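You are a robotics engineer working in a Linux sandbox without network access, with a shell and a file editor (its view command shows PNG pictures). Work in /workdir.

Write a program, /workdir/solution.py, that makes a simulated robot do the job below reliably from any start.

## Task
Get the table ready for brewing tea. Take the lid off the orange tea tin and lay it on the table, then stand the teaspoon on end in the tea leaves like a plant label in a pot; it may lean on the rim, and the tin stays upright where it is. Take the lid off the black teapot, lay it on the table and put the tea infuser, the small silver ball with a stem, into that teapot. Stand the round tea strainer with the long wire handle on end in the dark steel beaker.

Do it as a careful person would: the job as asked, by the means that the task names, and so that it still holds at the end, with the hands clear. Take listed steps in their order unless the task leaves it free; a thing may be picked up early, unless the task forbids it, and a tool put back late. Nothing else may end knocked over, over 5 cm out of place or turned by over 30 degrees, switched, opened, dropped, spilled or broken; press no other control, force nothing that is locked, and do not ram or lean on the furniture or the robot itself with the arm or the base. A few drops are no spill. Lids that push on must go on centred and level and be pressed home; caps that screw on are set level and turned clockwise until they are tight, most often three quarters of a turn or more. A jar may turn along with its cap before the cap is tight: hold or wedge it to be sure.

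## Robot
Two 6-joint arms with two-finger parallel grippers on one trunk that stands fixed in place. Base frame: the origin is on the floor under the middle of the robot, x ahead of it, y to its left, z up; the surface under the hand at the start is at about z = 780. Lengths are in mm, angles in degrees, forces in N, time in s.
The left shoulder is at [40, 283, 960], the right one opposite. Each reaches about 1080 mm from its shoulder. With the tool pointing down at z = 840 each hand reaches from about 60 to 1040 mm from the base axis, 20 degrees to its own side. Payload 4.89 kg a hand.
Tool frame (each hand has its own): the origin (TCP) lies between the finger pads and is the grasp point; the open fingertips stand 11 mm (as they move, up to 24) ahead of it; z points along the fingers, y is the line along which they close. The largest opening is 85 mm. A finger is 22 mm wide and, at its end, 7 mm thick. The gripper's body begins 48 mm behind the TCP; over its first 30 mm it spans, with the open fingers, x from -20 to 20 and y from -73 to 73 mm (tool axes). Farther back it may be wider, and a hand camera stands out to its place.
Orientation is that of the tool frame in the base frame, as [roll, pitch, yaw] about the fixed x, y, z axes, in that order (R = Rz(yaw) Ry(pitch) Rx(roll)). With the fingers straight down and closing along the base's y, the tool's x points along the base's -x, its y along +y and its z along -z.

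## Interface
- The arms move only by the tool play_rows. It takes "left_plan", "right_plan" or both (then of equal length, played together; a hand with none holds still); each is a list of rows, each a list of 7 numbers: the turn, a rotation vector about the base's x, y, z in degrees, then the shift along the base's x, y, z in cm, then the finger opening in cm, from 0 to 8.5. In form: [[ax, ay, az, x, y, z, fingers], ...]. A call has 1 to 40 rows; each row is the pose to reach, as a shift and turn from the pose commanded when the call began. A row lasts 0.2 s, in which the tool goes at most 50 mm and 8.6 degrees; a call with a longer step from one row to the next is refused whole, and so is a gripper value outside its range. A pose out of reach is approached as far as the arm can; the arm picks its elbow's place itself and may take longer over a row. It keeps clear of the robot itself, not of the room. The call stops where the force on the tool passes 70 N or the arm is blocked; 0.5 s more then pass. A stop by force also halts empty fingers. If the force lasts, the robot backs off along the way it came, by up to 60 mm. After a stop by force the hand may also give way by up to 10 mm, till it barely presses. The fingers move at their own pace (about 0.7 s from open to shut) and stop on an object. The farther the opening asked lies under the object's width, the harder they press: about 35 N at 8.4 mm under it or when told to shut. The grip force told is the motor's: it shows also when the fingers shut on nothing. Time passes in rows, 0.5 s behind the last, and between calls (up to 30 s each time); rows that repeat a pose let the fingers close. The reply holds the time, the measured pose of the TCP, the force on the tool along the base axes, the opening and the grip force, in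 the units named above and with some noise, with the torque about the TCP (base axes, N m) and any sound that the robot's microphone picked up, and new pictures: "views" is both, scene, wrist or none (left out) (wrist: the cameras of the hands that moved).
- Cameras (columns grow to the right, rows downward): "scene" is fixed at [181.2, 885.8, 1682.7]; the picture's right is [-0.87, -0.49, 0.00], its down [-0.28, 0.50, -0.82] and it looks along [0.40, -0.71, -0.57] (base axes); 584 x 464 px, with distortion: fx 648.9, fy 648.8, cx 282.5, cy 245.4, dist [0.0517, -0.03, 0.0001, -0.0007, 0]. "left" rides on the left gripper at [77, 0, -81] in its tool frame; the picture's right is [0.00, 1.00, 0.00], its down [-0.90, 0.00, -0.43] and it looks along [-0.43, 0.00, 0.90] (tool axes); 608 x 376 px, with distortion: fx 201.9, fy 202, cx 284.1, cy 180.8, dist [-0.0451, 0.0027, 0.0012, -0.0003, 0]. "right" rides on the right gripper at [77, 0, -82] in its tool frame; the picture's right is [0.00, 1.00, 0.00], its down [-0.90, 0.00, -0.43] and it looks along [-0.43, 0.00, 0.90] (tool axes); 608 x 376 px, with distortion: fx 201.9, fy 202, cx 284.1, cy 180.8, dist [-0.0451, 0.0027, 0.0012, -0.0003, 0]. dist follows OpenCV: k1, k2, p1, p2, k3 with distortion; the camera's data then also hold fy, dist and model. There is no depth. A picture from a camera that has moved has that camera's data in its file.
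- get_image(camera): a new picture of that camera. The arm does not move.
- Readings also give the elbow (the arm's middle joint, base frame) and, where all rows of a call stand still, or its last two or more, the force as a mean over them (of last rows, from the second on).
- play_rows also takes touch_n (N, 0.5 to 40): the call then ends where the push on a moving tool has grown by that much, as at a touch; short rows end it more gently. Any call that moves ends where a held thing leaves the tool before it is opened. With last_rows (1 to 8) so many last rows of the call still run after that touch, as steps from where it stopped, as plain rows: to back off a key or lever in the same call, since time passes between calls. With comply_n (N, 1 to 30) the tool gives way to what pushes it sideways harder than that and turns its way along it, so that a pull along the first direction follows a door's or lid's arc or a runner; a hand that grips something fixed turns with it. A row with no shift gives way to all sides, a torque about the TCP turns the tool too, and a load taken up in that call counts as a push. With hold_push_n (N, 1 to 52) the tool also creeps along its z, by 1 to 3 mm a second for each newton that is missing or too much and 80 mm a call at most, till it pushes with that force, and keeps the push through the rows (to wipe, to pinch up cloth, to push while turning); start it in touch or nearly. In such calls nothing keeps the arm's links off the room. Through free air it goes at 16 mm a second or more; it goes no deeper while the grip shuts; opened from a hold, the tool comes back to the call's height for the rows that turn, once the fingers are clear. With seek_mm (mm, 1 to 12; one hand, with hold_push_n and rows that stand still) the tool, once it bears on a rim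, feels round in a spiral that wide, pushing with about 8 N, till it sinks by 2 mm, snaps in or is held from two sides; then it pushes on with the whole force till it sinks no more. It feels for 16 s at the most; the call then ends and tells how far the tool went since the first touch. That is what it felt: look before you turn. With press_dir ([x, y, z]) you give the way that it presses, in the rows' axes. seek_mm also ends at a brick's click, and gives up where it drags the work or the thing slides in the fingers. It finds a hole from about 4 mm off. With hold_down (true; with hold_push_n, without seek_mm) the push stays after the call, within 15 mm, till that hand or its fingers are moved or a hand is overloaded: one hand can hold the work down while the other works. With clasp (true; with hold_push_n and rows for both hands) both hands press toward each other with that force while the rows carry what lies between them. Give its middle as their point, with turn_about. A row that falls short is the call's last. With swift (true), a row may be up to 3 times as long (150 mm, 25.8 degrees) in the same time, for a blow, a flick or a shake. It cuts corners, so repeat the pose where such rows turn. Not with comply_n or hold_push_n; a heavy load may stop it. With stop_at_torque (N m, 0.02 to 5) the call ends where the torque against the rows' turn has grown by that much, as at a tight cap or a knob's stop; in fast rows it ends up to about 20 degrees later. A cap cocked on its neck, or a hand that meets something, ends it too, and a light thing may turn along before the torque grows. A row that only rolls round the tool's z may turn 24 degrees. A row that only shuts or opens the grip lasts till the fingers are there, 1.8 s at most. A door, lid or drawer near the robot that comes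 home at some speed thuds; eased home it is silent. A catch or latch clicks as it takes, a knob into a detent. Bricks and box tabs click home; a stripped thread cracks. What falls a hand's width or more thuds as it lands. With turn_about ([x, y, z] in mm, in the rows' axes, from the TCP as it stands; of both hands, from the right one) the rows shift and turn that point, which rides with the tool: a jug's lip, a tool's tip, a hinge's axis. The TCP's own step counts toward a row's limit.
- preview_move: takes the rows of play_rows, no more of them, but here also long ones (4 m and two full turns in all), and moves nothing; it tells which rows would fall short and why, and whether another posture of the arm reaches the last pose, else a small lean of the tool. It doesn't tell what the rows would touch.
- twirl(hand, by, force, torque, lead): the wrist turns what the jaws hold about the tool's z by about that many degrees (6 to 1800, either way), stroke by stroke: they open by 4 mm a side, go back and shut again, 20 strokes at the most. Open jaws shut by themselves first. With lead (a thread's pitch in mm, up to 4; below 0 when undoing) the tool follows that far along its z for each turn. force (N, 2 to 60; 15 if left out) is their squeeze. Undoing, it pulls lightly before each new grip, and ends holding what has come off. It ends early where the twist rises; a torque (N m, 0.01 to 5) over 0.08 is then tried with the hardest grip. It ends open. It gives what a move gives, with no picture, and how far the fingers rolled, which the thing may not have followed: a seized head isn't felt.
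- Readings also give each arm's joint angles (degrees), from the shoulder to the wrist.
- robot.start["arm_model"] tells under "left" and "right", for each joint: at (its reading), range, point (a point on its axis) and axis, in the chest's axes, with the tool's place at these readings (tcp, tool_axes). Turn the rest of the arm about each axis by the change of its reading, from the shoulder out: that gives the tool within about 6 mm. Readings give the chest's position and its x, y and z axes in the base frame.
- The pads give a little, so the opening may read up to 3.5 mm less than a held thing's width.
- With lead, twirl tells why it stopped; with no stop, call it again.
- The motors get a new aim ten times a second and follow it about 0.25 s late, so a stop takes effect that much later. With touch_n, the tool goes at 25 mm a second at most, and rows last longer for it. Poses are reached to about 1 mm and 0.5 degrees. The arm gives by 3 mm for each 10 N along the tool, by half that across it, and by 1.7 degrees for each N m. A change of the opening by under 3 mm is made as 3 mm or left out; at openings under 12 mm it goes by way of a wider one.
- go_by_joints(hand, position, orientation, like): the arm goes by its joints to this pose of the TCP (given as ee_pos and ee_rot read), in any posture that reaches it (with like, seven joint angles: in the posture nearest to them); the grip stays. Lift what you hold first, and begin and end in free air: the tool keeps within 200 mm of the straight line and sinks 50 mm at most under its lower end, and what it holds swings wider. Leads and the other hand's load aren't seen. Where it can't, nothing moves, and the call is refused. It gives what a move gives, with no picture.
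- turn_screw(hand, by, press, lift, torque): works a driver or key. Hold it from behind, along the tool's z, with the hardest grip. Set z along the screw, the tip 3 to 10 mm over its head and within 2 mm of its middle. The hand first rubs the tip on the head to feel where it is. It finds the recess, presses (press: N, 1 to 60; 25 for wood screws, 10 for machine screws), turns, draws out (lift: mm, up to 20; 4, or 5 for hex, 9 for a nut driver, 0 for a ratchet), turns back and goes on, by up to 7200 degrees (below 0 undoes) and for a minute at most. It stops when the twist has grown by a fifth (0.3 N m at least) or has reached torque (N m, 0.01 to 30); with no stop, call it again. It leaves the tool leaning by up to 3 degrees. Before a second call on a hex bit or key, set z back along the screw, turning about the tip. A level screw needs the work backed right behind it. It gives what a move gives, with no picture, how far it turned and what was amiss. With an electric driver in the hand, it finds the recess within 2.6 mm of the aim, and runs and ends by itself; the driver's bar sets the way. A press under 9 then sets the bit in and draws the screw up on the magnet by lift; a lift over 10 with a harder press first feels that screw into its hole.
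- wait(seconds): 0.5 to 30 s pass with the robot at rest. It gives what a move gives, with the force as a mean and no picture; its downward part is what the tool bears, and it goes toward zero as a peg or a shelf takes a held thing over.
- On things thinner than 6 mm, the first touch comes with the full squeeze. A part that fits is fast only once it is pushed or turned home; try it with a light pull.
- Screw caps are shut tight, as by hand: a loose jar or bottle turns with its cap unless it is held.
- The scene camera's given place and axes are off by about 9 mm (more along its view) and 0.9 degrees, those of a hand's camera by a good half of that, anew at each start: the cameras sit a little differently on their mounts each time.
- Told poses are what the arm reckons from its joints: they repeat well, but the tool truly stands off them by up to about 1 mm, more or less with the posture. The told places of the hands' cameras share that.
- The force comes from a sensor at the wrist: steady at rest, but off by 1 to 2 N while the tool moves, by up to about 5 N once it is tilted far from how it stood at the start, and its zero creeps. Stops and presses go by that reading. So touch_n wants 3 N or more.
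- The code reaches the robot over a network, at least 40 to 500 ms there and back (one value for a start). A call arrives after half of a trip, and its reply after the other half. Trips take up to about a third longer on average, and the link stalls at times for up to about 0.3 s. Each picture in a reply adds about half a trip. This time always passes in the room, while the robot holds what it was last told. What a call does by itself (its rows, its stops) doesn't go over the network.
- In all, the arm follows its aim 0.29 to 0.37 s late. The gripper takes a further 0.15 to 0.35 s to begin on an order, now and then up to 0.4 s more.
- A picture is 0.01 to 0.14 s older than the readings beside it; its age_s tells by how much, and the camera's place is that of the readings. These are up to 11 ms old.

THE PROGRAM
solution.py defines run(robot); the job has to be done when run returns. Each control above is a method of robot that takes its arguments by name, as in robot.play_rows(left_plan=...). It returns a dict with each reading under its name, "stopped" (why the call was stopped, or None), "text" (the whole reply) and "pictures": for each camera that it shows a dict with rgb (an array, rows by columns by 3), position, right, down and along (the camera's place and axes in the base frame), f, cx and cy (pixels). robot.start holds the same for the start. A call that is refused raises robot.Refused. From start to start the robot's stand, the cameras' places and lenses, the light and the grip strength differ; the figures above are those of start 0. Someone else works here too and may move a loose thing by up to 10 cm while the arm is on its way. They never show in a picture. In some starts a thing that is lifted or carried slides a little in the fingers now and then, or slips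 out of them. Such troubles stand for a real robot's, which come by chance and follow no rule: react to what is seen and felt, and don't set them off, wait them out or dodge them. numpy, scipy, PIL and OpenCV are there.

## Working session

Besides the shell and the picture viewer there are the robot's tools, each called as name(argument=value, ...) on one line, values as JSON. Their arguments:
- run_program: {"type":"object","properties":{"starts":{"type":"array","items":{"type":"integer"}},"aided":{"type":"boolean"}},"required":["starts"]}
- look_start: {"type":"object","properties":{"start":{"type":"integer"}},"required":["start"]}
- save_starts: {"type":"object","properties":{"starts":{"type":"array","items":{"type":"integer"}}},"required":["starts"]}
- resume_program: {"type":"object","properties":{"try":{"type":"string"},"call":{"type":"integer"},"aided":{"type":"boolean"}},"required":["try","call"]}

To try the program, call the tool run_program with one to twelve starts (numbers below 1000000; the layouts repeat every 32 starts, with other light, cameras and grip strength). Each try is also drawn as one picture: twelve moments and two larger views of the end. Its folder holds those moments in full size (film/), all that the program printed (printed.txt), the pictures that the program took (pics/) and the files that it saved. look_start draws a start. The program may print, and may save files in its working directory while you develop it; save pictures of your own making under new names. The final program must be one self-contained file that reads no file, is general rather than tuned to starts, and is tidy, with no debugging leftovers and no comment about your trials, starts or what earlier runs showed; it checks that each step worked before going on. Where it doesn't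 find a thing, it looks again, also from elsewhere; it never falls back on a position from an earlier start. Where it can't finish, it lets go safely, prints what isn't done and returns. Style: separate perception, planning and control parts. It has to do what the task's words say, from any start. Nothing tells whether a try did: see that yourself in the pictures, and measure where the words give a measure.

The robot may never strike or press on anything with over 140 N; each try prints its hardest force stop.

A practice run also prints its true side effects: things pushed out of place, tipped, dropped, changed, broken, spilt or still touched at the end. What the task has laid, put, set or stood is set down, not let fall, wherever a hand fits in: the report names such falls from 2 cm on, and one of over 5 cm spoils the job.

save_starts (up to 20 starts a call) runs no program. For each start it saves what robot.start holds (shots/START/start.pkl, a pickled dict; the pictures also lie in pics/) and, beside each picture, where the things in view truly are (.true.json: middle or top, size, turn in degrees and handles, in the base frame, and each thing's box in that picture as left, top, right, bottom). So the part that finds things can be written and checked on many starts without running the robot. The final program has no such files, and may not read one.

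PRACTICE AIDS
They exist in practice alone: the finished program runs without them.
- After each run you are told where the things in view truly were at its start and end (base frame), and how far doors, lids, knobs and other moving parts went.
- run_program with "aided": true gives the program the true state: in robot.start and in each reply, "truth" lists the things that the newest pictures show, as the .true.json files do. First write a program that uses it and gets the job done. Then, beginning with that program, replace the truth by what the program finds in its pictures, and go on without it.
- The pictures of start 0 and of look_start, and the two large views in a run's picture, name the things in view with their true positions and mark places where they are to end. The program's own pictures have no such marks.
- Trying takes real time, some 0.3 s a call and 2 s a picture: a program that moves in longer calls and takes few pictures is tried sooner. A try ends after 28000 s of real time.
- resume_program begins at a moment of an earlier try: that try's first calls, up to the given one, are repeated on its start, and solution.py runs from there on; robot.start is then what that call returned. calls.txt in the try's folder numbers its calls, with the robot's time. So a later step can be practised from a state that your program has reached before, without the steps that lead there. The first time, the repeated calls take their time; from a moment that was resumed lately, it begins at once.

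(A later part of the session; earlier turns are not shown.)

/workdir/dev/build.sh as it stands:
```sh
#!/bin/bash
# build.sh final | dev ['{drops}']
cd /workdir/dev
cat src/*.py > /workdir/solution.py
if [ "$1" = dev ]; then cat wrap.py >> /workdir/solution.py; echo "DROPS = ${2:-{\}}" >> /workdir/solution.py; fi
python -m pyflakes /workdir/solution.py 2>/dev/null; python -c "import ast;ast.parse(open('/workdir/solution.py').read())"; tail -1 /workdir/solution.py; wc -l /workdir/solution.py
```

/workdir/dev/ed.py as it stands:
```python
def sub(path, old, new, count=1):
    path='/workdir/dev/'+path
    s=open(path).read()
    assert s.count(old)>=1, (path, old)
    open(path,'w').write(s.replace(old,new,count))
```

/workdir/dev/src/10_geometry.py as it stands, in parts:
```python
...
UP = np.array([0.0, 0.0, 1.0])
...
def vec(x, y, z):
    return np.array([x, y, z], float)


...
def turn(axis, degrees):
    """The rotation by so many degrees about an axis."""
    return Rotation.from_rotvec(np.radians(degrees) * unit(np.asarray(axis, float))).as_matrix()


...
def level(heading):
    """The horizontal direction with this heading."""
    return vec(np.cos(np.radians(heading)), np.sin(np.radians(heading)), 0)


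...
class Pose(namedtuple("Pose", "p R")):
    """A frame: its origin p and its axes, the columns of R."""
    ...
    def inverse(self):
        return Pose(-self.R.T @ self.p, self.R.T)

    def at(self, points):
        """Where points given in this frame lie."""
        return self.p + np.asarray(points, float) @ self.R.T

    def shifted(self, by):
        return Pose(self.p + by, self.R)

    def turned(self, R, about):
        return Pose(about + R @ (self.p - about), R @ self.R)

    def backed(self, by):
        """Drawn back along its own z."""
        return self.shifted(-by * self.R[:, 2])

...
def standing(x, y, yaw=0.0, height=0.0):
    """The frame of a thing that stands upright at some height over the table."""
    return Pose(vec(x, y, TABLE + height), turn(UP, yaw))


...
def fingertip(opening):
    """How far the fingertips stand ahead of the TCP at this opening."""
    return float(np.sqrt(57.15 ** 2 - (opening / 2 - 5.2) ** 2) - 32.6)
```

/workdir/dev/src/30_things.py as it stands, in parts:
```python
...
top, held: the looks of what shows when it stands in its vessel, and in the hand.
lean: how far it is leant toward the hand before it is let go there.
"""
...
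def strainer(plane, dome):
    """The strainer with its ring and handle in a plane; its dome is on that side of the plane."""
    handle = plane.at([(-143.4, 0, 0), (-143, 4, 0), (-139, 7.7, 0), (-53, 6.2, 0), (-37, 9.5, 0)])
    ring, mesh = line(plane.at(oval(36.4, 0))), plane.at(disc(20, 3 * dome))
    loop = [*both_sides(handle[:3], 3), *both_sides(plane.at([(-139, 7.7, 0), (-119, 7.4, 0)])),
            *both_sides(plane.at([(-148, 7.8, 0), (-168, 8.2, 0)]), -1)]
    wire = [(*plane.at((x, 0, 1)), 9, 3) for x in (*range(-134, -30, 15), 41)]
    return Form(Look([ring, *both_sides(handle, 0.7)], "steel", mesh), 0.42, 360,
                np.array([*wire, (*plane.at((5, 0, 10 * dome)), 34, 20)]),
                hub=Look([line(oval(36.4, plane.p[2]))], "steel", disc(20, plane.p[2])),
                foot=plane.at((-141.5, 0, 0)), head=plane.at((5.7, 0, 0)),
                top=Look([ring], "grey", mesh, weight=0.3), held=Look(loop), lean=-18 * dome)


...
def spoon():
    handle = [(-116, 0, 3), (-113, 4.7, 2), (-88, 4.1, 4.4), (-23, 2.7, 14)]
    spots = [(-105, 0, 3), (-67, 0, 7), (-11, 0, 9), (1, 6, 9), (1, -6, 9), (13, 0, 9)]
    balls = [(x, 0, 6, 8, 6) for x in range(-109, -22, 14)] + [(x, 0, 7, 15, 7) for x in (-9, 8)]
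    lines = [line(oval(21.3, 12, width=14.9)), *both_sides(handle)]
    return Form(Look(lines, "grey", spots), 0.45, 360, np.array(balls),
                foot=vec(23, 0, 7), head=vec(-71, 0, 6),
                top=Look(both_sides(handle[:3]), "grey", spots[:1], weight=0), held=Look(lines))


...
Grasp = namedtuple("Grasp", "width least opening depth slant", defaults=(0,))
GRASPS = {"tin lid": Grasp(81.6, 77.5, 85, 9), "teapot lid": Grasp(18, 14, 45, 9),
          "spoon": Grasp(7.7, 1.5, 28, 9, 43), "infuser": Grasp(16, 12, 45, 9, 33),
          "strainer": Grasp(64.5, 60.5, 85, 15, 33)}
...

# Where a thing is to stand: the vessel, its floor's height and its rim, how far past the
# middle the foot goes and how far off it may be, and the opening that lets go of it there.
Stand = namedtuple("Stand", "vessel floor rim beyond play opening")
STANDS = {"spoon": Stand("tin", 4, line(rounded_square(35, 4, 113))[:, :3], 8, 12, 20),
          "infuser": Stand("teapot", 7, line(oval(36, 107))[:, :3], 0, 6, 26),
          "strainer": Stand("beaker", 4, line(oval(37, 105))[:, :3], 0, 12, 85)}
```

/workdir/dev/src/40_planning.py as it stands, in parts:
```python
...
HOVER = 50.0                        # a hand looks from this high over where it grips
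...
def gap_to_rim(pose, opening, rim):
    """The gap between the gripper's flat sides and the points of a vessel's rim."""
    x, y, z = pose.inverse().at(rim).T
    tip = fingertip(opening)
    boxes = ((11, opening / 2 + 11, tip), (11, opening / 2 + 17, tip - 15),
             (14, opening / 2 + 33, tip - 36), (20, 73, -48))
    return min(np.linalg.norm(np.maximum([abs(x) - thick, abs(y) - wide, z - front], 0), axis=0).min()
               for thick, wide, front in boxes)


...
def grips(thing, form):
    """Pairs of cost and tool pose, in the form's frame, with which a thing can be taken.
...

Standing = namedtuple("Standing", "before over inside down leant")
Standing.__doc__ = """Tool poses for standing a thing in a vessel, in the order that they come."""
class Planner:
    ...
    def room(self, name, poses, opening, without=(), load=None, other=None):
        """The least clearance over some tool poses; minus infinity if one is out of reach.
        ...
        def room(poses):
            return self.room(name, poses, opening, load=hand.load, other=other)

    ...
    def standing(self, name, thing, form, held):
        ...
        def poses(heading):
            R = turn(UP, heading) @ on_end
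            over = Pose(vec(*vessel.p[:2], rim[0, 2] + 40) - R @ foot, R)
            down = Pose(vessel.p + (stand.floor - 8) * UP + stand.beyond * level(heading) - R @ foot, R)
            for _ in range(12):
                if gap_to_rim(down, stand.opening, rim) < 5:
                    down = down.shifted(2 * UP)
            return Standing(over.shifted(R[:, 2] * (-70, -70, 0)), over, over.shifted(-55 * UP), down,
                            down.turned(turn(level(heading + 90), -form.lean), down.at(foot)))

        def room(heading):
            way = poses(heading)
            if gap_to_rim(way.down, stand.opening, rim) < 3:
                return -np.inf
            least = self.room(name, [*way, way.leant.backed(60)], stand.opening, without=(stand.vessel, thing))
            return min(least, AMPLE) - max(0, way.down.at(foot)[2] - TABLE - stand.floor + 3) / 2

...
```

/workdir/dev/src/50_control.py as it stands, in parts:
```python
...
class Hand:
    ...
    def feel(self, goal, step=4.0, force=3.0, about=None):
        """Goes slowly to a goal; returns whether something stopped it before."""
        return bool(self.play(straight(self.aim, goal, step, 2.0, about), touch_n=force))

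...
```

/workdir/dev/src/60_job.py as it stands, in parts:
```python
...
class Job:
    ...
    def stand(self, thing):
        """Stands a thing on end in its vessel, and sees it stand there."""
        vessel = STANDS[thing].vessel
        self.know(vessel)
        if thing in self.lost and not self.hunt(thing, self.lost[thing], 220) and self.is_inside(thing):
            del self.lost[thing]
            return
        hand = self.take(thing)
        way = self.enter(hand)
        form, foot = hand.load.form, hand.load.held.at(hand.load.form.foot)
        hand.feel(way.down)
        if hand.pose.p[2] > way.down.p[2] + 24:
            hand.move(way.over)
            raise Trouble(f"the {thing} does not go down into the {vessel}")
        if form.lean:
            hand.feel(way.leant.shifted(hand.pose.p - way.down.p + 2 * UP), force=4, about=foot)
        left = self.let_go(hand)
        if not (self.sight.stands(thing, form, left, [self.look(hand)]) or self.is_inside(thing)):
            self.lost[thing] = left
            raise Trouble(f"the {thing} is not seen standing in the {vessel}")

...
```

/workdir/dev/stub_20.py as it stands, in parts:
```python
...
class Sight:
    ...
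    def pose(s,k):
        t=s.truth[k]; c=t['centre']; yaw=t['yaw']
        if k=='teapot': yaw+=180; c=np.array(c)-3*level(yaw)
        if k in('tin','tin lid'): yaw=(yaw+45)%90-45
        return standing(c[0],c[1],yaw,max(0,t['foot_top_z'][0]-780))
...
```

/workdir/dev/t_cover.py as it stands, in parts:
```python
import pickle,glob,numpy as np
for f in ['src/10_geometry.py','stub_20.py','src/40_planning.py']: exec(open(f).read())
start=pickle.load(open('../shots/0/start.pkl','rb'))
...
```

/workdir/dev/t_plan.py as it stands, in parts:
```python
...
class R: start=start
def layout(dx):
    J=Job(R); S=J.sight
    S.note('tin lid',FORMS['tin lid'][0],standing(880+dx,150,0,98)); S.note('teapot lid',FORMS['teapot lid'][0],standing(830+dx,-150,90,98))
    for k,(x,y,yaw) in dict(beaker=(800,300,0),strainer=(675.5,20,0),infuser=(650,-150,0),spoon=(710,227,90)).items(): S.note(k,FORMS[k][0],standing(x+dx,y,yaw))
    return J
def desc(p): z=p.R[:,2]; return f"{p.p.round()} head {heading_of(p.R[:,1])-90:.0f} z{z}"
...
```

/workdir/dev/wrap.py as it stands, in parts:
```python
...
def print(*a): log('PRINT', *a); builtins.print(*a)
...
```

```bash
cd /workdir/dev && python - <<'E'
from ed import sub
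sub('src/40_planning.py','''             (14, opening / 2 + 33, tip - 36), (20, 73, -48))''','''             (14, opening / 2 + 20, tip - 36), (14, opening / 2 + 33, tip - 40), (20, 73, -48))''')
sub('src/40_planning.py','"before over inside down leant"','"before over inside down"')
sub('src/40_planning.py','''            down = Pose(vessel.p + (stand.floor - 8) * UP + stand.beyond * level(heading) - R @ foot, R)
''','''            R = turn(level(heading + 90), form.lean) @ R
            down = Pose(vessel.p + (stand.floor - 8) * UP - stand.short * level(heading) - R @ foot, R)
''')
sub('src/40_planning.py','''            return Standing(over.shifted(R[:, 2] * (-70, -70, 0)), over, over.shifted(-55 * UP), down,
                            down.turned(turn(level(heading + 90), -form.lean), down.at(foot)))''','''            before = over.shifted(over.R[:, 2] * (-70, -70, 0))
            return Standing(before, over, over.shifted(-55 * UP), down)''')
sub('src/40_planning.py','way.leant.backed(60)','way.down.backed(60)')
sub('src/30_things.py','lean: how far it is leant toward the hand before it is let go there.','lean: how far it is leant away from the hand as it is set down there.')
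sub('src/30_things.py','lean=-18 * dome)','lean=19 * dome)')
sub('src/30_things.py','''                foot=vec(23, 0, 7), head=vec(-71, 0, 6),''','''                foot=vec(23, 0, 7), head=vec(-74, 0, 5.5), lean=16,''')
sub('src/30_things.py','''its rim, how far past the
# middle the foot goes''','''its rim, how far short of the
# middle the foot goes''')
sub('src/30_things.py','rim beyond play','rim short play')
sub('src/30_things.py','[:, :3], 8, 12, 20)','[:, :3], 6, 12, 20)')
sub('src/30_things.py','Grasp(7.7, 1.5','Grasp(7.8, 1.5')
sub('src/60_job.py','''        hand.feel(way.down)
''','''        hand.feel(way.down, about=foot)
''')
sub('src/60_job.py','''        if form.lean:
            hand.feel(way.leant.shifted(hand.pose.p - way.down.p + 2 * UP), force=4, about=foot)
''','')
E
python t_plan.py | grep "spoon\|strainer"; ./build.sh dev
```

```text
   spoon left [710. 143. 806.] head -90 z[ 0.    0.62 -0.79] room 20 [883. 149. 898.] head -18 z[ 0.57 -0.19 -0.8 ] foot [874. 152. 790.] rimgap 5.1 0.3
   strainer left [683.  20. 819.] head 0 z[-0.54  0.   -0.84] room 25 [750. 308. 916.] head -9 z[ 0.87 -0.14 -0.47] foot [800. 300. 776.] rimgap 19.1 0.02
   spoon left [660. 143. 806.] head -90 z[ 0.    0.62 -0.79] room 22 [833. 150. 896.] head -4 z[ 0.6  -0.05 -0.8 ] foot [824. 150. 788.] rimgap 5.5 0.24
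   strainer left [633.  20. 819.] head 0 z[-0.54  0.   -0.84] room 25 [700. 309. 916.] head -10 z[ 0.87 -0.15 -0.47] foot [750. 300. 776.] rimgap 19.1 0.02
   spoon left [610. 143. 806.] head -90 z[ 0.    0.62 -0.79] room 22 [783. 150. 896.] head -6 z[ 0.6  -0.06 -0.8 ] foot [774. 151. 788.] rimgap 5.4 0.21
   strainer left [583.  20. 819.] head 0 z[-0.54  0.   -0.84] room 25 [651. 309. 916.] head -11 z[ 0.87 -0.16 -0.47] foot [700. 300. 776.] rimgap 19.1 0.02
DROPS = {}
1601 /workdir/solution.py
```

```bash
cd /workdir/dev && cat > t_p2.py <<'E'
from t_plan import *
J=layout(-50); del J.places['tin lid']; form,place=J.places['spoon']; rim=J.places['tin'].pose.at(STANDS['spoon'].rim)
for cost,g in grips('spoon',form)[5:]:
    pose=place@g; r0=J.plan.room('left',[pose,pose.shifted(HOVER*UP)],28,without=('spoon',))
    r,w=J.plan.standing('left','spoon',form,g.inverse())
    x,y,z=w.down.inverse().at(rim).T; o=20; tip=fingertip(o)
    gs=[np.linalg.norm(np.maximum([abs(x) - t, abs(y) - wd, z - fr], 0), axis=0).min() for t,wd,fr in ((11,o/2+11,tip),(11,o/2+17,tip-15),(14,o/2+20,tip-36),(14,o/2+33,tip-40),(20,73,-48))]
    print(cost,desc(pose),round(r0),'|',round(r),desc(w.down),(w.down@g.inverse()).at(form.foot).round(),np.round(gs,1))
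E
python t_p2.py
```

```text
8.0 [660. 147. 807.] head -90 z[ 0.    0.39 -0.92] 36 | 18 [832. 150. 901.] head -4 z[ 0.78 -0.06 -0.62] [824. 150. 796.] [ 6.1  7.5  5.5  6.3 24.3]
6.0 [660. 146. 807.] head -90 z[ 0.    0.47 -0.88] 34 | 18 [832. 150. 900.] head -4 z[ 0.73 -0.06 -0.68] [824. 150. 794.] [ 6.5  7.5  6.1  7.4 26.8]
4.0 [660. 145. 807.] head -90 z[ 0.    0.54 -0.84] 33 | 20 [832. 149. 899.] head -19 z[ 0.63 -0.22 -0.74] [824. 152. 792.] [ 5.3  6.   5.5  8.2 28.3]
2.0 [660. 143. 806.] head -90 z[ 0.    0.62 -0.79] 26 | 22 [833. 150. 896.] head -4 z[ 0.6  -0.05 -0.8 ] [824. 150. 788.] [11.5  6.9  5.5  7.  29.6]
0.0 [660. 142. 805.] head -90 z[ 0.    0.68 -0.73] 17 | 22 [834. 150. 895.] head -4 z[ 0.53 -0.04 -0.85] [824. 150. 786.] [12.7  6.7  6.   7.6 31.9]
2.0 [660. 141. 805.] head -90 z[ 0.    0.74 -0.67] 8 | 24 [835. 150. 893.] head -4 z[ 0.45 -0.03 -0.89] [824. 150. 784.] [12.7  6.8  6.2  8.1 34.1]
```

```bash
cd /workdir/dev && python - <<'E'
from ed import sub
sub('src/40_planning.py','(14, opening / 2 + 20, tip - 36), (14, opening / 2 + 33, tip - 40)','(14, opening / 2 + 15, tip - 36), (14, opening / 2 + 33, tip - 39)')
sub('src/40_planning.py','stand.opening, rim) < 5:','stand.opening, rim) < 4:')
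E
python t_plan.py | grep "spoon"; ./build.sh dev
```

```text
   spoon left [710. 143. 806.] head -90 z[ 0.    0.62 -0.79] room 22 [883. 149. 896.] head -18 z[ 0.57 -0.19 -0.8 ] foot [874. 152. 788.] rimgap 4.3 0.21
   spoon left [660. 143. 806.] head -90 z[ 0.    0.62 -0.79] room 22 [833. 149. 896.] head -19 z[ 0.57 -0.2  -0.8 ] foot [824. 152. 788.] rimgap 4.3 0.22
   spoon left [610. 143. 806.] head -90 z[ 0.    0.62 -0.79] room 22 [783. 149. 896.] head -21 z[ 0.56 -0.21 -0.8 ] foot [774. 152. 788.] rimgap 4.2 0.18
DROPS = {}
1601 /workdir/solution.py
```

run_program(starts=[18,20,21,23,25,3,5,8], aided=true)

```text
start 18: the program crashed; ended at 0 s after 0 calls; force stops 0; side effects: none; picture: runs/017_start18/film.png
truly, at the start (base frame, mm): tea strainer middle [580.0, 20.0, 804.0], turned 0.0 degrees; beaker top [750.0, 300.0, 784.0], turned -90.0 degrees; tea tin middle [830.0, 150.0, 836.0], turned -90.0 degrees; teaspoon middle [660.0, 180.0, 787.0], turned 90.0 degrees; teapot lid middle [780.0, -150.0, 896.0], turned -90.0 degrees; tea infuser middle [600.0, -150.0, 835.0], turned -90.0 degrees; steel beaker middle [750.0, 300.0, 833.0], turned -90.0 degrees; dark teapot middle [780.0, -147.0, 833.0], turned -90.0 degrees; lid middle [830.0, 150.0, 887.0], turned -90.0 degrees
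truly, at the end (base frame, mm): tea strainer middle [580.0, 20.0, 804.0], turned 0.0 degrees; beaker top [750.0, 300.0, 784.0], turned -90.0 degrees; tea tin middle [830.0, 150.0, 836.0], turned -90.0 degrees; teaspoon middle [660.0, 180.0, 787.0], turned 90.0 degrees; teapot lid middle [780.0, -150.0, 896.0], turned -90.0 degrees; tea infuser middle [600.0, -150.0, 835.0], turned -90.0 degrees; steel beaker middle [750.0, 300.0, 833.0], turned -90.0 degrees; dark teapot middle [780.0, -147.0, 833.0], turned -90.0 degrees; lid middle [830.0, 150.0, 887.0], turned -90.0 degrees
Traceback (most recent call last):
  File "solution.py", line 1553, in <module>
    _add, _note, _search, _find, _stands, _stays, _cal, _bare = _inh = Sight.in_hand
    ^^^^^^^^^^^^^^^^^^^^^^^^^^^^^^^^^^^^^^^^^^^^^^^^^^^^^^^^^
TypeError: cannot unpack non-iterable function object

start 20: the program crashed; ended at 0 s after 0 calls; force stops 0; side effects: none; picture: runs/017_start20/film.png
truly, at the start (base frame, mm): tea strainer middle [580.0, 20.0, 804.0], turned 0.0 degrees; beaker top [750.0, 300.0, 784.0], turned -90.0 degrees; tea tin middle [830.0, 150.0, 836.0], turned -90.0 degrees; teaspoon middle [660.0, 180.0, 787.0], turned 90.0 degrees; tea tin top [830.0, 150.0, 784.0], turned -90.0 degrees; teapot lid middle [780.0, -150.0, 896.0], turned -90.0 degrees; slab table guest end top [870.0, 0.0, 780.0], turned -90.0 degrees; tea infuser middle [600.0, -150.0, 835.0], turned -90.0 degrees; dark teapot middle [780.0, -147.0, 833.0], turned -90.0 degrees; steel beaker middle [750.0, 300.0, 833.0], turned -90.0 degrees; lid middle [830.0, 150.0, 887.0], turned -90.0 degrees
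truly, at the end (base frame, mm): tea strainer middle [580.0, 20.0, 804.0], turned 0.0 degrees; beaker top [750.0, 300.0, 784.0], turned -90.0 degrees; tea tin middle [830.0, 150.0, 836.0], turned -90.0 degrees; teaspoon middle [660.0, 180.0, 787.0], turned 90.0 degrees; tea tin top [830.0, 150.0, 784.0], turned -90.0 degrees; teapot lid middle [780.0, -150.0, 896.0], turned -90.0 degrees; slab table guest end top [870.0, 0.0, 780.0], turned -90.0 degrees; tea infuser middle [600.0, -150.0, 835.0], turned -90.0 degrees; dark teapot middle [780.0, -147.0, 833.0], turned -90.0 degrees; steel beaker middle [750.0, 300.0, 833.0], turned -90.0 degrees; lid middle [830.0, 150.0, 887.0], turned -90.0 degrees
Traceback (most recent call last):
  File "solution.py", line 1553, in <module>
    _add, _note, _search, _find, _stands, _stays, _cal, _bare = _inh = Sight.in_hand
    ^^^^^^^^^^^^^^^^^^^^^^^^^^^^^^^^^^^^^^^^^^^^^^^^^^^^^^^^^
TypeError: cannot unpack non-iterable function object

start 21: the program crashed; ended at 0 s after 0 calls; force stops 0; side effects: none; picture: runs/017_start21/film.png
truly, at the start (base frame, mm): tea strainer middle [580.0, 20.0, 804.0], turned 0.0 degrees; beaker top [750.0, 300.0, 784.0], turned -90.0 degrees; tea tin middle [830.0, 150.0, 836.0], turned -90.0 degrees; teaspoon middle [660.0, 180.0, 787.0], turned 90.0 degrees; tea tin top [830.0, 150.0, 784.0], turned -90.0 degrees; teapot lid middle [780.0, -150.0, 896.0], turned -90.0 degrees; tea infuser middle [600.0, -150.0, 835.0], turned -90.0 degrees; dark teapot middle [780.0, -147.0, 833.0], turned -90.0 degrees; steel beaker middle [750.0, 300.0, 833.0], turned -90.0 degrees
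truly, at the end (base frame, mm): tea strainer middle [580.0, 20.0, 804.0], turned 0.0 degrees; beaker top [750.0, 300.0, 784.0], turned -90.0 degrees; tea tin middle [830.0, 150.0, 836.0], turned -90.0 degrees; teaspoon middle [660.0, 180.0, 787.0], turned 90.0 degrees; tea tin top [830.0, 150.0, 784.0], turned -90.0 degrees; teapot lid middle [780.0, -150.0, 896.0], turned -90.0 degrees; tea infuser middle [600.0, -150.0, 835.0], turned -90.0 degrees; dark teapot middle [780.0, -147.0, 833.0], turned -90.0 degrees; steel beaker middle [750.0, 300.0, 833.0], turned -90.0 degrees
Traceback (most recent call last):
  File "solution.py", line 1553, in <module>
    _add, _note, _search, _find, _stands, _stays, _cal, _bare = _inh = Sight.in_hand
    ^^^^^^^^^^^^^^^^^^^^^^^^^^^^^^^^^^^^^^^^^^^^^^^^^^^^^^^^^
TypeError: cannot unpack non-iterable function object

start 23: the program crashed; ended at 0 s after 0 calls; force stops 0; side effects: none; picture: runs/017_start23/film.png
truly, at the start (base frame, mm): tea strainer middle [580.0, 20.0, 804.0], turned 0.0 degrees; beaker top [750.0, 300.0, 784.0], turned -90.0 degrees; tea tin middle [830.0, 150.0, 836.0], turned -90.0 degrees; teaspoon middle [660.0, 180.0, 787.0], turned 90.0 degrees; tea tin top [830.0, 150.0, 784.0], turned -90.0 degrees; teapot lid middle [780.0, -150.0, 896.0], turned -90.0 degrees; slab table guest end top [870.0, 0.0, 780.0], turned -90.0 degrees; tea infuser middle [600.0, -150.0, 835.0], turned -90.0 degrees; dark teapot middle [780.0, -147.0, 833.0], turned -90.0 degrees
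truly, at the end (base frame, mm): tea strainer middle [580.0, 20.0, 804.0], turned 0.0 degrees; beaker top [750.0, 300.0, 784.0], turned -90.0 degrees; tea tin middle [830.0, 150.0, 836.0], turned -90.0 degrees; teaspoon middle [660.0, 180.0, 787.0], turned 90.0 degrees; tea tin top [830.0, 150.0, 784.0], turned -90.0 degrees; teapot lid middle [780.0, -150.0, 896.0], turned -90.0 degrees; slab table guest end top [870.0, 0.0, 780.0], turned -90.0 degrees; tea infuser middle [600.0, -150.0, 835.0], turned -90.0 degrees; dark teapot middle [780.0, -147.0, 833.0], turned -90.0 degrees
Traceback (most recent call last):
  File "solution.py", line 1553, in <module>
    _add, _note, _search, _find, _stands, _stays, _cal, _bare = _inh = Sight.in_hand
    ^^^^^^^^^^^^^^^^^^^^^^^^^^^^^^^^^^^^^^^^^^^^^^^^^^^^^^^^^
TypeError: cannot unpack non-iterable function object

start 25: the program crashed; ended at 0 s after 0 calls; force stops 0; side effects: none; picture: runs/017_start25/film.png
truly, at the start (base frame, mm): tea strainer middle [580.0, 20.0, 804.0], turned 0.0 degrees; beaker top [750.0, 300.0, 784.0], turned -90.0 degrees; tea tin middle [830.0, 150.0, 836.0], turned -90.0 degrees; teaspoon middle [660.0, 180.0, 787.0], turned 90.0 degrees; teapot lid middle [780.0, -150.0, 896.0], turned -90.0 degrees; slab table guest end top [870.0, 0.0, 780.0], turned -90.0 degrees; tea infuser middle [600.0, -150.0, 835.0], turned -90.0 degrees; dark teapot middle [780.0, -147.0, 833.0], turned -90.0 degrees; steel beaker middle [750.0, 300.0, 833.0], turned -90.0 degrees; lid middle [830.0, 150.0, 887.0], turned -90.0 degrees
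truly, at the end (base frame, mm): tea strainer middle [580.0, 20.0, 804.0], turned 0.0 degrees; beaker top [750.0, 300.0, 784.0], turned -90.0 degrees; tea tin middle [830.0, 150.0, 836.0], turned -90.0 degrees; teaspoon middle [660.0, 180.0, 787.0], turned 90.0 degrees; teapot lid middle [780.0, -150.0, 896.0], turned -90.0 degrees; slab table guest end top [870.0, 0.0, 780.0], turned -90.0 degrees; tea infuser middle [600.0, -150.0, 835.0], turned -90.0 degrees; dark teapot middle [780.0, -147.0, 833.0], turned -90.0 degrees; steel beaker middle [750.0, 300.0, 833.0], turned -90.0 degrees; lid middle [830.0, 150.0, 887.0], turned -90.0 degrees
Traceback (most recent call last):
  File "solution.py", line 1553, in <module>
    _add, _note, _search, _find, _stands, _stays, _cal, _bare = _inh = Sight.in_hand
    ^^^^^^^^^^^^^^^^^^^^^^^^^^^^^^^^^^^^^^^^^^^^^^^^^^^^^^^^^
TypeError: cannot unpack non-iterable function object

start 3: the program crashed; ended at 0 s after 0 calls; force stops 0; side effects: none; picture: runs/017_start3/film.png
truly, at the start (base frame, mm): tea strainer middle [630.0, 20.0, 804.0], turned 0.0 degrees; beaker top [800.0, 300.0, 784.0], turned -90.0 degrees; tea tin middle [880.0, 150.0, 836.0], turned -90.0 degrees; teaspoon middle [710.0, 180.0, 787.0], turned 90.0 degrees; tea tin top [880.0, 150.0, 784.0], turned -90.0 degrees; teapot lid middle [830.0, -150.0, 896.0], turned -90.0 degrees; slab table guest end top [920.0, 0.0, 780.0], turned -90.0 degrees; tea infuser middle [650.0, -150.0, 835.0], turned -90.0 degrees; steel beaker middle [800.0, 300.0, 833.0], turned -90.0 degrees; lid middle [880.0, 150.0, 887.0], turned -90.0 degrees
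truly, at the end (base frame, mm): tea strainer middle [630.0, 20.0, 804.0], turned 0.0 degrees; beaker top [800.0, 300.0, 784.0], turned -90.0 degrees; tea tin middle [880.0, 150.0, 836.0], turned -90.0 degrees; teaspoon middle [710.0, 180.0, 787.0], turned 90.0 degrees; tea tin top [880.0, 150.0, 784.0], turned -90.0 degrees; teapot lid middle [830.0, -150.0, 896.0], turned -90.0 degrees; slab table guest end top [920.0, 0.0, 780.0], turned -90.0 degrees; tea infuser middle [650.0, -150.0, 835.0], turned -90.0 degrees; steel beaker middle [800.0, 300.0, 833.0], turned -90.0 degrees; lid middle [880.0, 150.0, 887.0], turned -90.0 degrees
Traceback (most recent call last):
  File "solution.py", line 1553, in <module>
    _add, _note, _search, _find, _stands, _stays, _cal, _bare = _inh = Sight.in_hand
    ^^^^^^^^^^^^^^^^^^^^^^^^^^^^^^^^^^^^^^^^^^^^^^^^^^^^^^^^^
TypeError: cannot unpack non-iterable function object

start 5: the program crashed; ended at 0 s after 0 calls; force stops 0; side effects: none; picture: runs/017_start5/film.png
truly, at the start (base frame, mm): tea strainer middle [580.0, 20.0, 804.0], turned 0.0 degrees; beaker top [750.0, 300.0, 784.0], turned -90.0 degrees; tea tin middle [830.0, 150.0, 836.0], turned -90.0 degrees; teaspoon middle [660.0, 180.0, 787.0], turned 90.0 degrees; tea tin top [830.0, 150.0, 784.0], turned -90.0 degrees; teapot lid middle [780.0, -150.0, 896.0], turned -90.0 degrees; slab table guest end top [870.0, 0.0, 780.0], turned -90.0 degrees; tea infuser middle [600.0, -150.0, 835.0], turned -90.0 degrees; steel beaker middle [750.0, 300.0, 833.0], turned -90.0 degrees; dark teapot middle [780.0, -147.0, 833.0], turned -90.0 degrees; lid middle [830.0, 150.0, 887.0], turned -90.0 degrees
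truly, at the end (base frame, mm): tea strainer middle [580.0, 20.0, 804.0], turned 0.0 degrees; beaker top [750.0, 300.0, 784.0], turned -90.0 degrees; tea tin middle [830.0, 150.0, 836.0], turned -90.0 degrees; teaspoon middle [660.0, 180.0, 787.0], turned 90.0 degrees; tea tin top [830.0, 150.0, 784.0], turned -90.0 degrees; teapot lid middle [780.0, -150.0, 896.0], turned -90.0 degrees; slab table guest end top [870.0, 0.0, 780.0], turned -90.0 degrees; tea infuser middle [600.0, -150.0, 835.0], turned -90.0 degrees; steel beaker middle [750.0, 300.0, 833.0], turned -90.0 degrees; dark teapot middle [780.0, -147.0, 833.0], turned -90.0 degrees; lid middle [830.0, 150.0, 887.0], turned -90.0 degrees
Traceback (most recent call last):
  File "solution.py", line 1553, in <module>
    _add, _note, _search, _find, _stands, _stays, _cal, _bare = _inh = Sight.in_hand
    ^^^^^^^^^^^^^^^^^^^^^^^^^^^^^^^^^^^^^^^^^^^^^^^^^^^^^^^^^
TypeError: cannot unpack non-iterable function object

start 8: the program crashed; ended at 0 s after 0 calls; force stops 0; side effects: none; picture: runs/017_start8/film.png
truly, at the start (base frame, mm): tea strainer middle [580.0, 20.0, 804.0], turned 0.0 degrees; beaker top [750.0, 300.0, 784.0], turned -90.0 degrees; tea tin middle [830.0, 150.0, 836.0], turned -90.0 degrees; teaspoon middle [660.0, 180.0, 787.0], turned 90.0 degrees; teapot lid middle [780.0, -150.0, 896.0], turned -90.0 degrees; slab table guest end top [870.0, 0.0, 780.0], turned -90.0 degrees; tea infuser middle [600.0, -150.0, 835.0], turned -90.0 degrees; steel beaker middle [750.0, 300.0, 833.0], turned -90.0 degrees; lid middle [830.0, 150.0, 887.0], turned -90.0 degrees
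truly, at the end (base frame, mm): tea strainer middle [580.0, 20.0, 804.0], turned 0.0 degrees; beaker top [750.0, 300.0, 784.0], turned -90.0 degrees; tea tin middle [830.0, 150.0, 836.0], turned -90.0 degrees; teaspoon middle [660.0, 180.0, 787.0], turned 90.0 degrees; teapot lid middle [780.0, -150.0, 896.0], turned -90.0 degrees; slab table guest end top [870.0, 0.0, 780.0], turned -90.0 degrees; tea infuser middle [600.0, -150.0, 835.0], turned -90.0 degrees; steel beaker middle [750.0, 300.0, 833.0], turned -90.0 degrees; lid middle [830.0, 150.0, 887.0], turned -90.0 degrees
Traceback (most recent call last):
  File "solution.py", line 1553, in <module>
    _add, _note, _search, _find, _stands, _stays, _cal, _bare = _inh = Sight.in_hand
    ^^^^^^^^^^^^^^^^^^^^^^^^^^^^^^^^^^^^^^^^^^^^^^^^^^^^^^^^^
TypeError: cannot unpack non-iterable function object
```

```bash
cd /workdir/dev; cat wrap.py; cat build.sh; wc -l src/*.py
```

```text
# ---------------- development wrapper (not part of the final program) ----------------
import builtins, pickle, sys, time, random, traceback
LOG = open('log.txt', 'w')
def log(*a): builtins.print(*a, file=LOG, flush=True)
def print(*a): log('PRINT', *a); builtins.print(*a)
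np.set_printoptions(suppress=True, precision=1, linewidth=220)
TRUE = {"tin":"tea tin","tin lid":"lid","spoon":"teaspoon","strainer":"tea strainer","beaker":"steel beaker","teapot":"dark teapot","teapot lid":"teapot lid","infuser":"tea infuser"}
class Dev: truth = {}; n = 0; job = None; t = 0; drops = {}
def stack(): return '/'.join(f.name for f in traceback.extract_stack() if f.name in ('survey','hunt','open_tin','take','grip','lay','set_down','let_go','enter','stand','clear','rest','is_inside','withdraw','open_teapot','go','feel','fingers','move'))
def absorb(reply):
    Dev.t = reply.get('time_s', Dev.t); new = []
    for t in reply.get('truth') or []:
        for k, n in TRUE.items():
            if t['name'] == n and 'centre' in t:
                old = Dev.truth.get(k); Dev.truth[k] = t; new.append(k)
                held = Dev.job and [h for h in Dev.job.hands.values() if h.load and h.load.thing == k]
                if old and not held and np.linalg.norm(np.array(old['centre']) - t['centre']) > 2.5:
                    log(f'   TRUTH {k} {old["centre"]} -> {t["centre"]} yaw {old["yaw"]} -> {t["yaw"]} tilt {t["tilt"]} z {t["foot_top_z"]}')
    return new
class Proxy:
    def __init__(s, r): s.r, s.start, s.Refused = r, r.start, r.Refused; absorb(r.start)
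    def wait(s, **k): return s.r.wait(**k)
    def get_image(s, camera):
        r = s.r.get_image(camera=camera); s.seen = absorb(r); return r
    def play_rows(s, **k):
        name = 'left' if 'left_plan' in k else 'right'; h = Dev.job.hands[name]; rows = k[name + '_plan']; forced = None
        if h.load and h.load.thing in Dev.drops and h.asked == 0:
            left = Dev.drops[h.load.thing]
            if left < len(rows):
                del Dev.drops[h.load.thing]; n = max(1, left); k[name + '_plan'] = rows[:n]
                s.r.play_rows(**k); s.r.play_rows(**{name + '_plan': [[0] * 6 + [min(8.5, h.opening / 10 + 1.3)]] * 4}, views='none')
                k = {name + '_plan': [[0] * 7] * 4, 'views': 'none'}; forced = 'the held thing left the tool'; log('INJECTED DROP', h.load.thing)
            else: Dev.drops[h.load.thing] -= len(rows)
        r = dict(s.r.play_rows(**k)); Dev.t = r['time_s']; r['stopped'] = forced or r['stopped']
        e = np.array(r[name + '_ee_pos']) - h.aim.p - 10 * np.array(rows[-1][3:6])
        log(f"{Dev.t:6.1f} {name[0]} {stack()} n{len(rows)} at {np.array(r[name + '_ee_pos'])} e {e} w {r[name + '_width']} F {np.array(r[name + '_ft_force'])} T {np.array(r[name + '_torque']).round(2).tolist()} {'STOP ' + r['stopped'] if r['stopped'] else ''}")
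        return r
_add, _note, _search, _find, _stands, _stays, _cal, _bare = _inh = Sight.in_hand
def in_hand(load, views):
    h = _inh(load, views); f = load.form; t = Dev.truth.get(load.thing); tool = views[-1].tool; V = [v.of_load() for v in views]
    e = (tool @ h).at(CENTRE[load.thing]) - t['centre'] if t else ''
    log('   in_hand', load.thing, 'dfoot', tool.R @ (h.at(f.foot) - load.held.at(f.foot)), 'fit', f.held.fit(V, h.p[None], h.R[None]).round(2).tolist(), 'cerr', e); return h
Sight.in_hand = staticmethod(in_hand)
Sight.add, Sight.note, Sight._nearby, Sight.find, Sight.stands, Sight.stays, calibrate, Sight.is_bare
CENTRE = {'spoon': (-47, 0, 7), 'strainer': (-45.5, 0, 24), 'infuser': (0, 0, 55), 'tin lid': (0, 0, 9), 'teapot lid': (0, 0, 18), 'tin': (0, 0, 56), 'beaker': (0, 0, 52), 'teapot': (3, 0, 53)}
def add(s, hand, picture):
    v = _add(s, hand, picture); p = dict(picture)
    p.update(tag=stack(), hand=hand.name, truth=dict(Dev.truth), mount=s.mounts.get(hand.name), holding=hand.load and hand.load.thing,
             places={k: (FORMS[k].index(f) if False else [g is f for g in FORMS[k]].index(True), q.p, q.R) for k, (f, q) in s.places.items()},
             tool={n: (x.pose.p, x.pose.R, x.opening, x.joints) for n, x in Dev.job.hands.items()})
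    p['png'] = cv2.imencode('.png', np.asarray(p.pop('rgb')))[1].tobytes(); pickle.dump(p, open(f'd{Dev.n:03d}.pkl', 'wb'))
    log(f"{Dev.t:6.1f} PIC {Dev.n} {hand.name} {p['tag']}"); Dev.n += 1
    if hand.load and hand.load.thing in Dev.truth and hand.load.thing in getattr(Dev.proxy, 'seen', []):
        k = hand.load.thing; t = Dev.truth[k]
        log('   INHAND', k, hand.pose.inverse().at(t['centre']) - hand.load.held.at(CENTRE[k]), 'tilt', t['tilt'])
    return v
def note(s, thing, form, pose):
    _note(s, thing, form, pose); t = Dev.truth.get(thing); i = [g is form for g in FORMS[thing]].index(True)
    e = '' if not t else f"err {pose.at(CENTRE[thing] if (thing, i) != ('infuser', 1) else (-37.5, 0, 22)) - t['centre']} yaw {t['yaw']}"
    log(f'   note {thing}[{i}] {pose.p} yaw {pose.yaw:.1f} {e}')
def nearby(s, thing, view):
    m = _search(s, thing, view); log(f'   nearby {thing} fit {m.fit:.2f} off {offset(m.pose, s.places[thing].pose):.1f}'); return m
def find(s, thing, views, around, reach, forms=None):
    t = time.process_time(); ok = _find(s, thing, views, around, reach, forms); f = ''
    if ok: form, q = s.places[thing]; f = round(float(form.look.fit(views, q.p[None], q.R[None])[0]), 2)
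    log(f'   find {thing} {ok} {f} reach {reach} cpu {time.process_time() - t:.1f}'); return ok
def stands(s, thing, form, pose, views, *a):
    ok = _stands(s, thing, form, pose, views, *a); f = ''
    if ok: q = s.places[thing].pose; f = round(float(form.top.fit(views, q.p[None], q.R[None])[0]), 2)
    log('   stands', thing, ok, f, Dev.truth.get(thing)); return ok
def calibrate(views):
    e, n = _cal(views); log('   calibrate', e.round(2).tolist(), n); return e, n
def is_bare(s, spot, radius):
    b = _bare(s, spot, radius); log('   bare', spot, b); return b
Sight.add, Sight.note, Sight._nearby, Sight.find, Sight.stands, Sight.is_bare = add, note, nearby, find, stands, is_bare
_init = Job.__init__
def init(s, robot): Dev.job = s; _init(s, robot)
Job.__init__ = init
_run = run
def run(robot):
    Dev.proxy = Proxy(robot); rng = random.Random(float(robot.start['left_ee_pos'][0]))
    Dev.drops = {k: rng.randint(3, n) for k, n in DROPS.items()}
    try: _run(Dev.proxy)
    except Exception: log(traceback.format_exc()); raise
    for k, t in Dev.truth.items(): log('END', t)
#!/bin/bash
# build.sh final | dev ['{drops}']
cd /workdir/dev
cat src/*.py > /workdir/solution.py
if [ "$1" = dev ]; then cat wrap.py >> /workdir/solution.py; echo "DROPS = ${2:-{\}}" >> /workdir/solution.py; fi
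python -m pyflakes /workdir/solution.py 2>/dev/null; python -c "import ast;ast.parse(open('/workdir/solution.py').read())"; tail -1 /workdir/solution.py; wc -l /workdir/solution.py
  127 src/10_geometry.py
  144 src/20_camera.py
  180 src/25_match.py
  138 src/30_things.py
  131 src/35_sight.py
  408 src/40_planning.py
   77 src/50_control.py
  308 src/60_job.py
 1513 total
```

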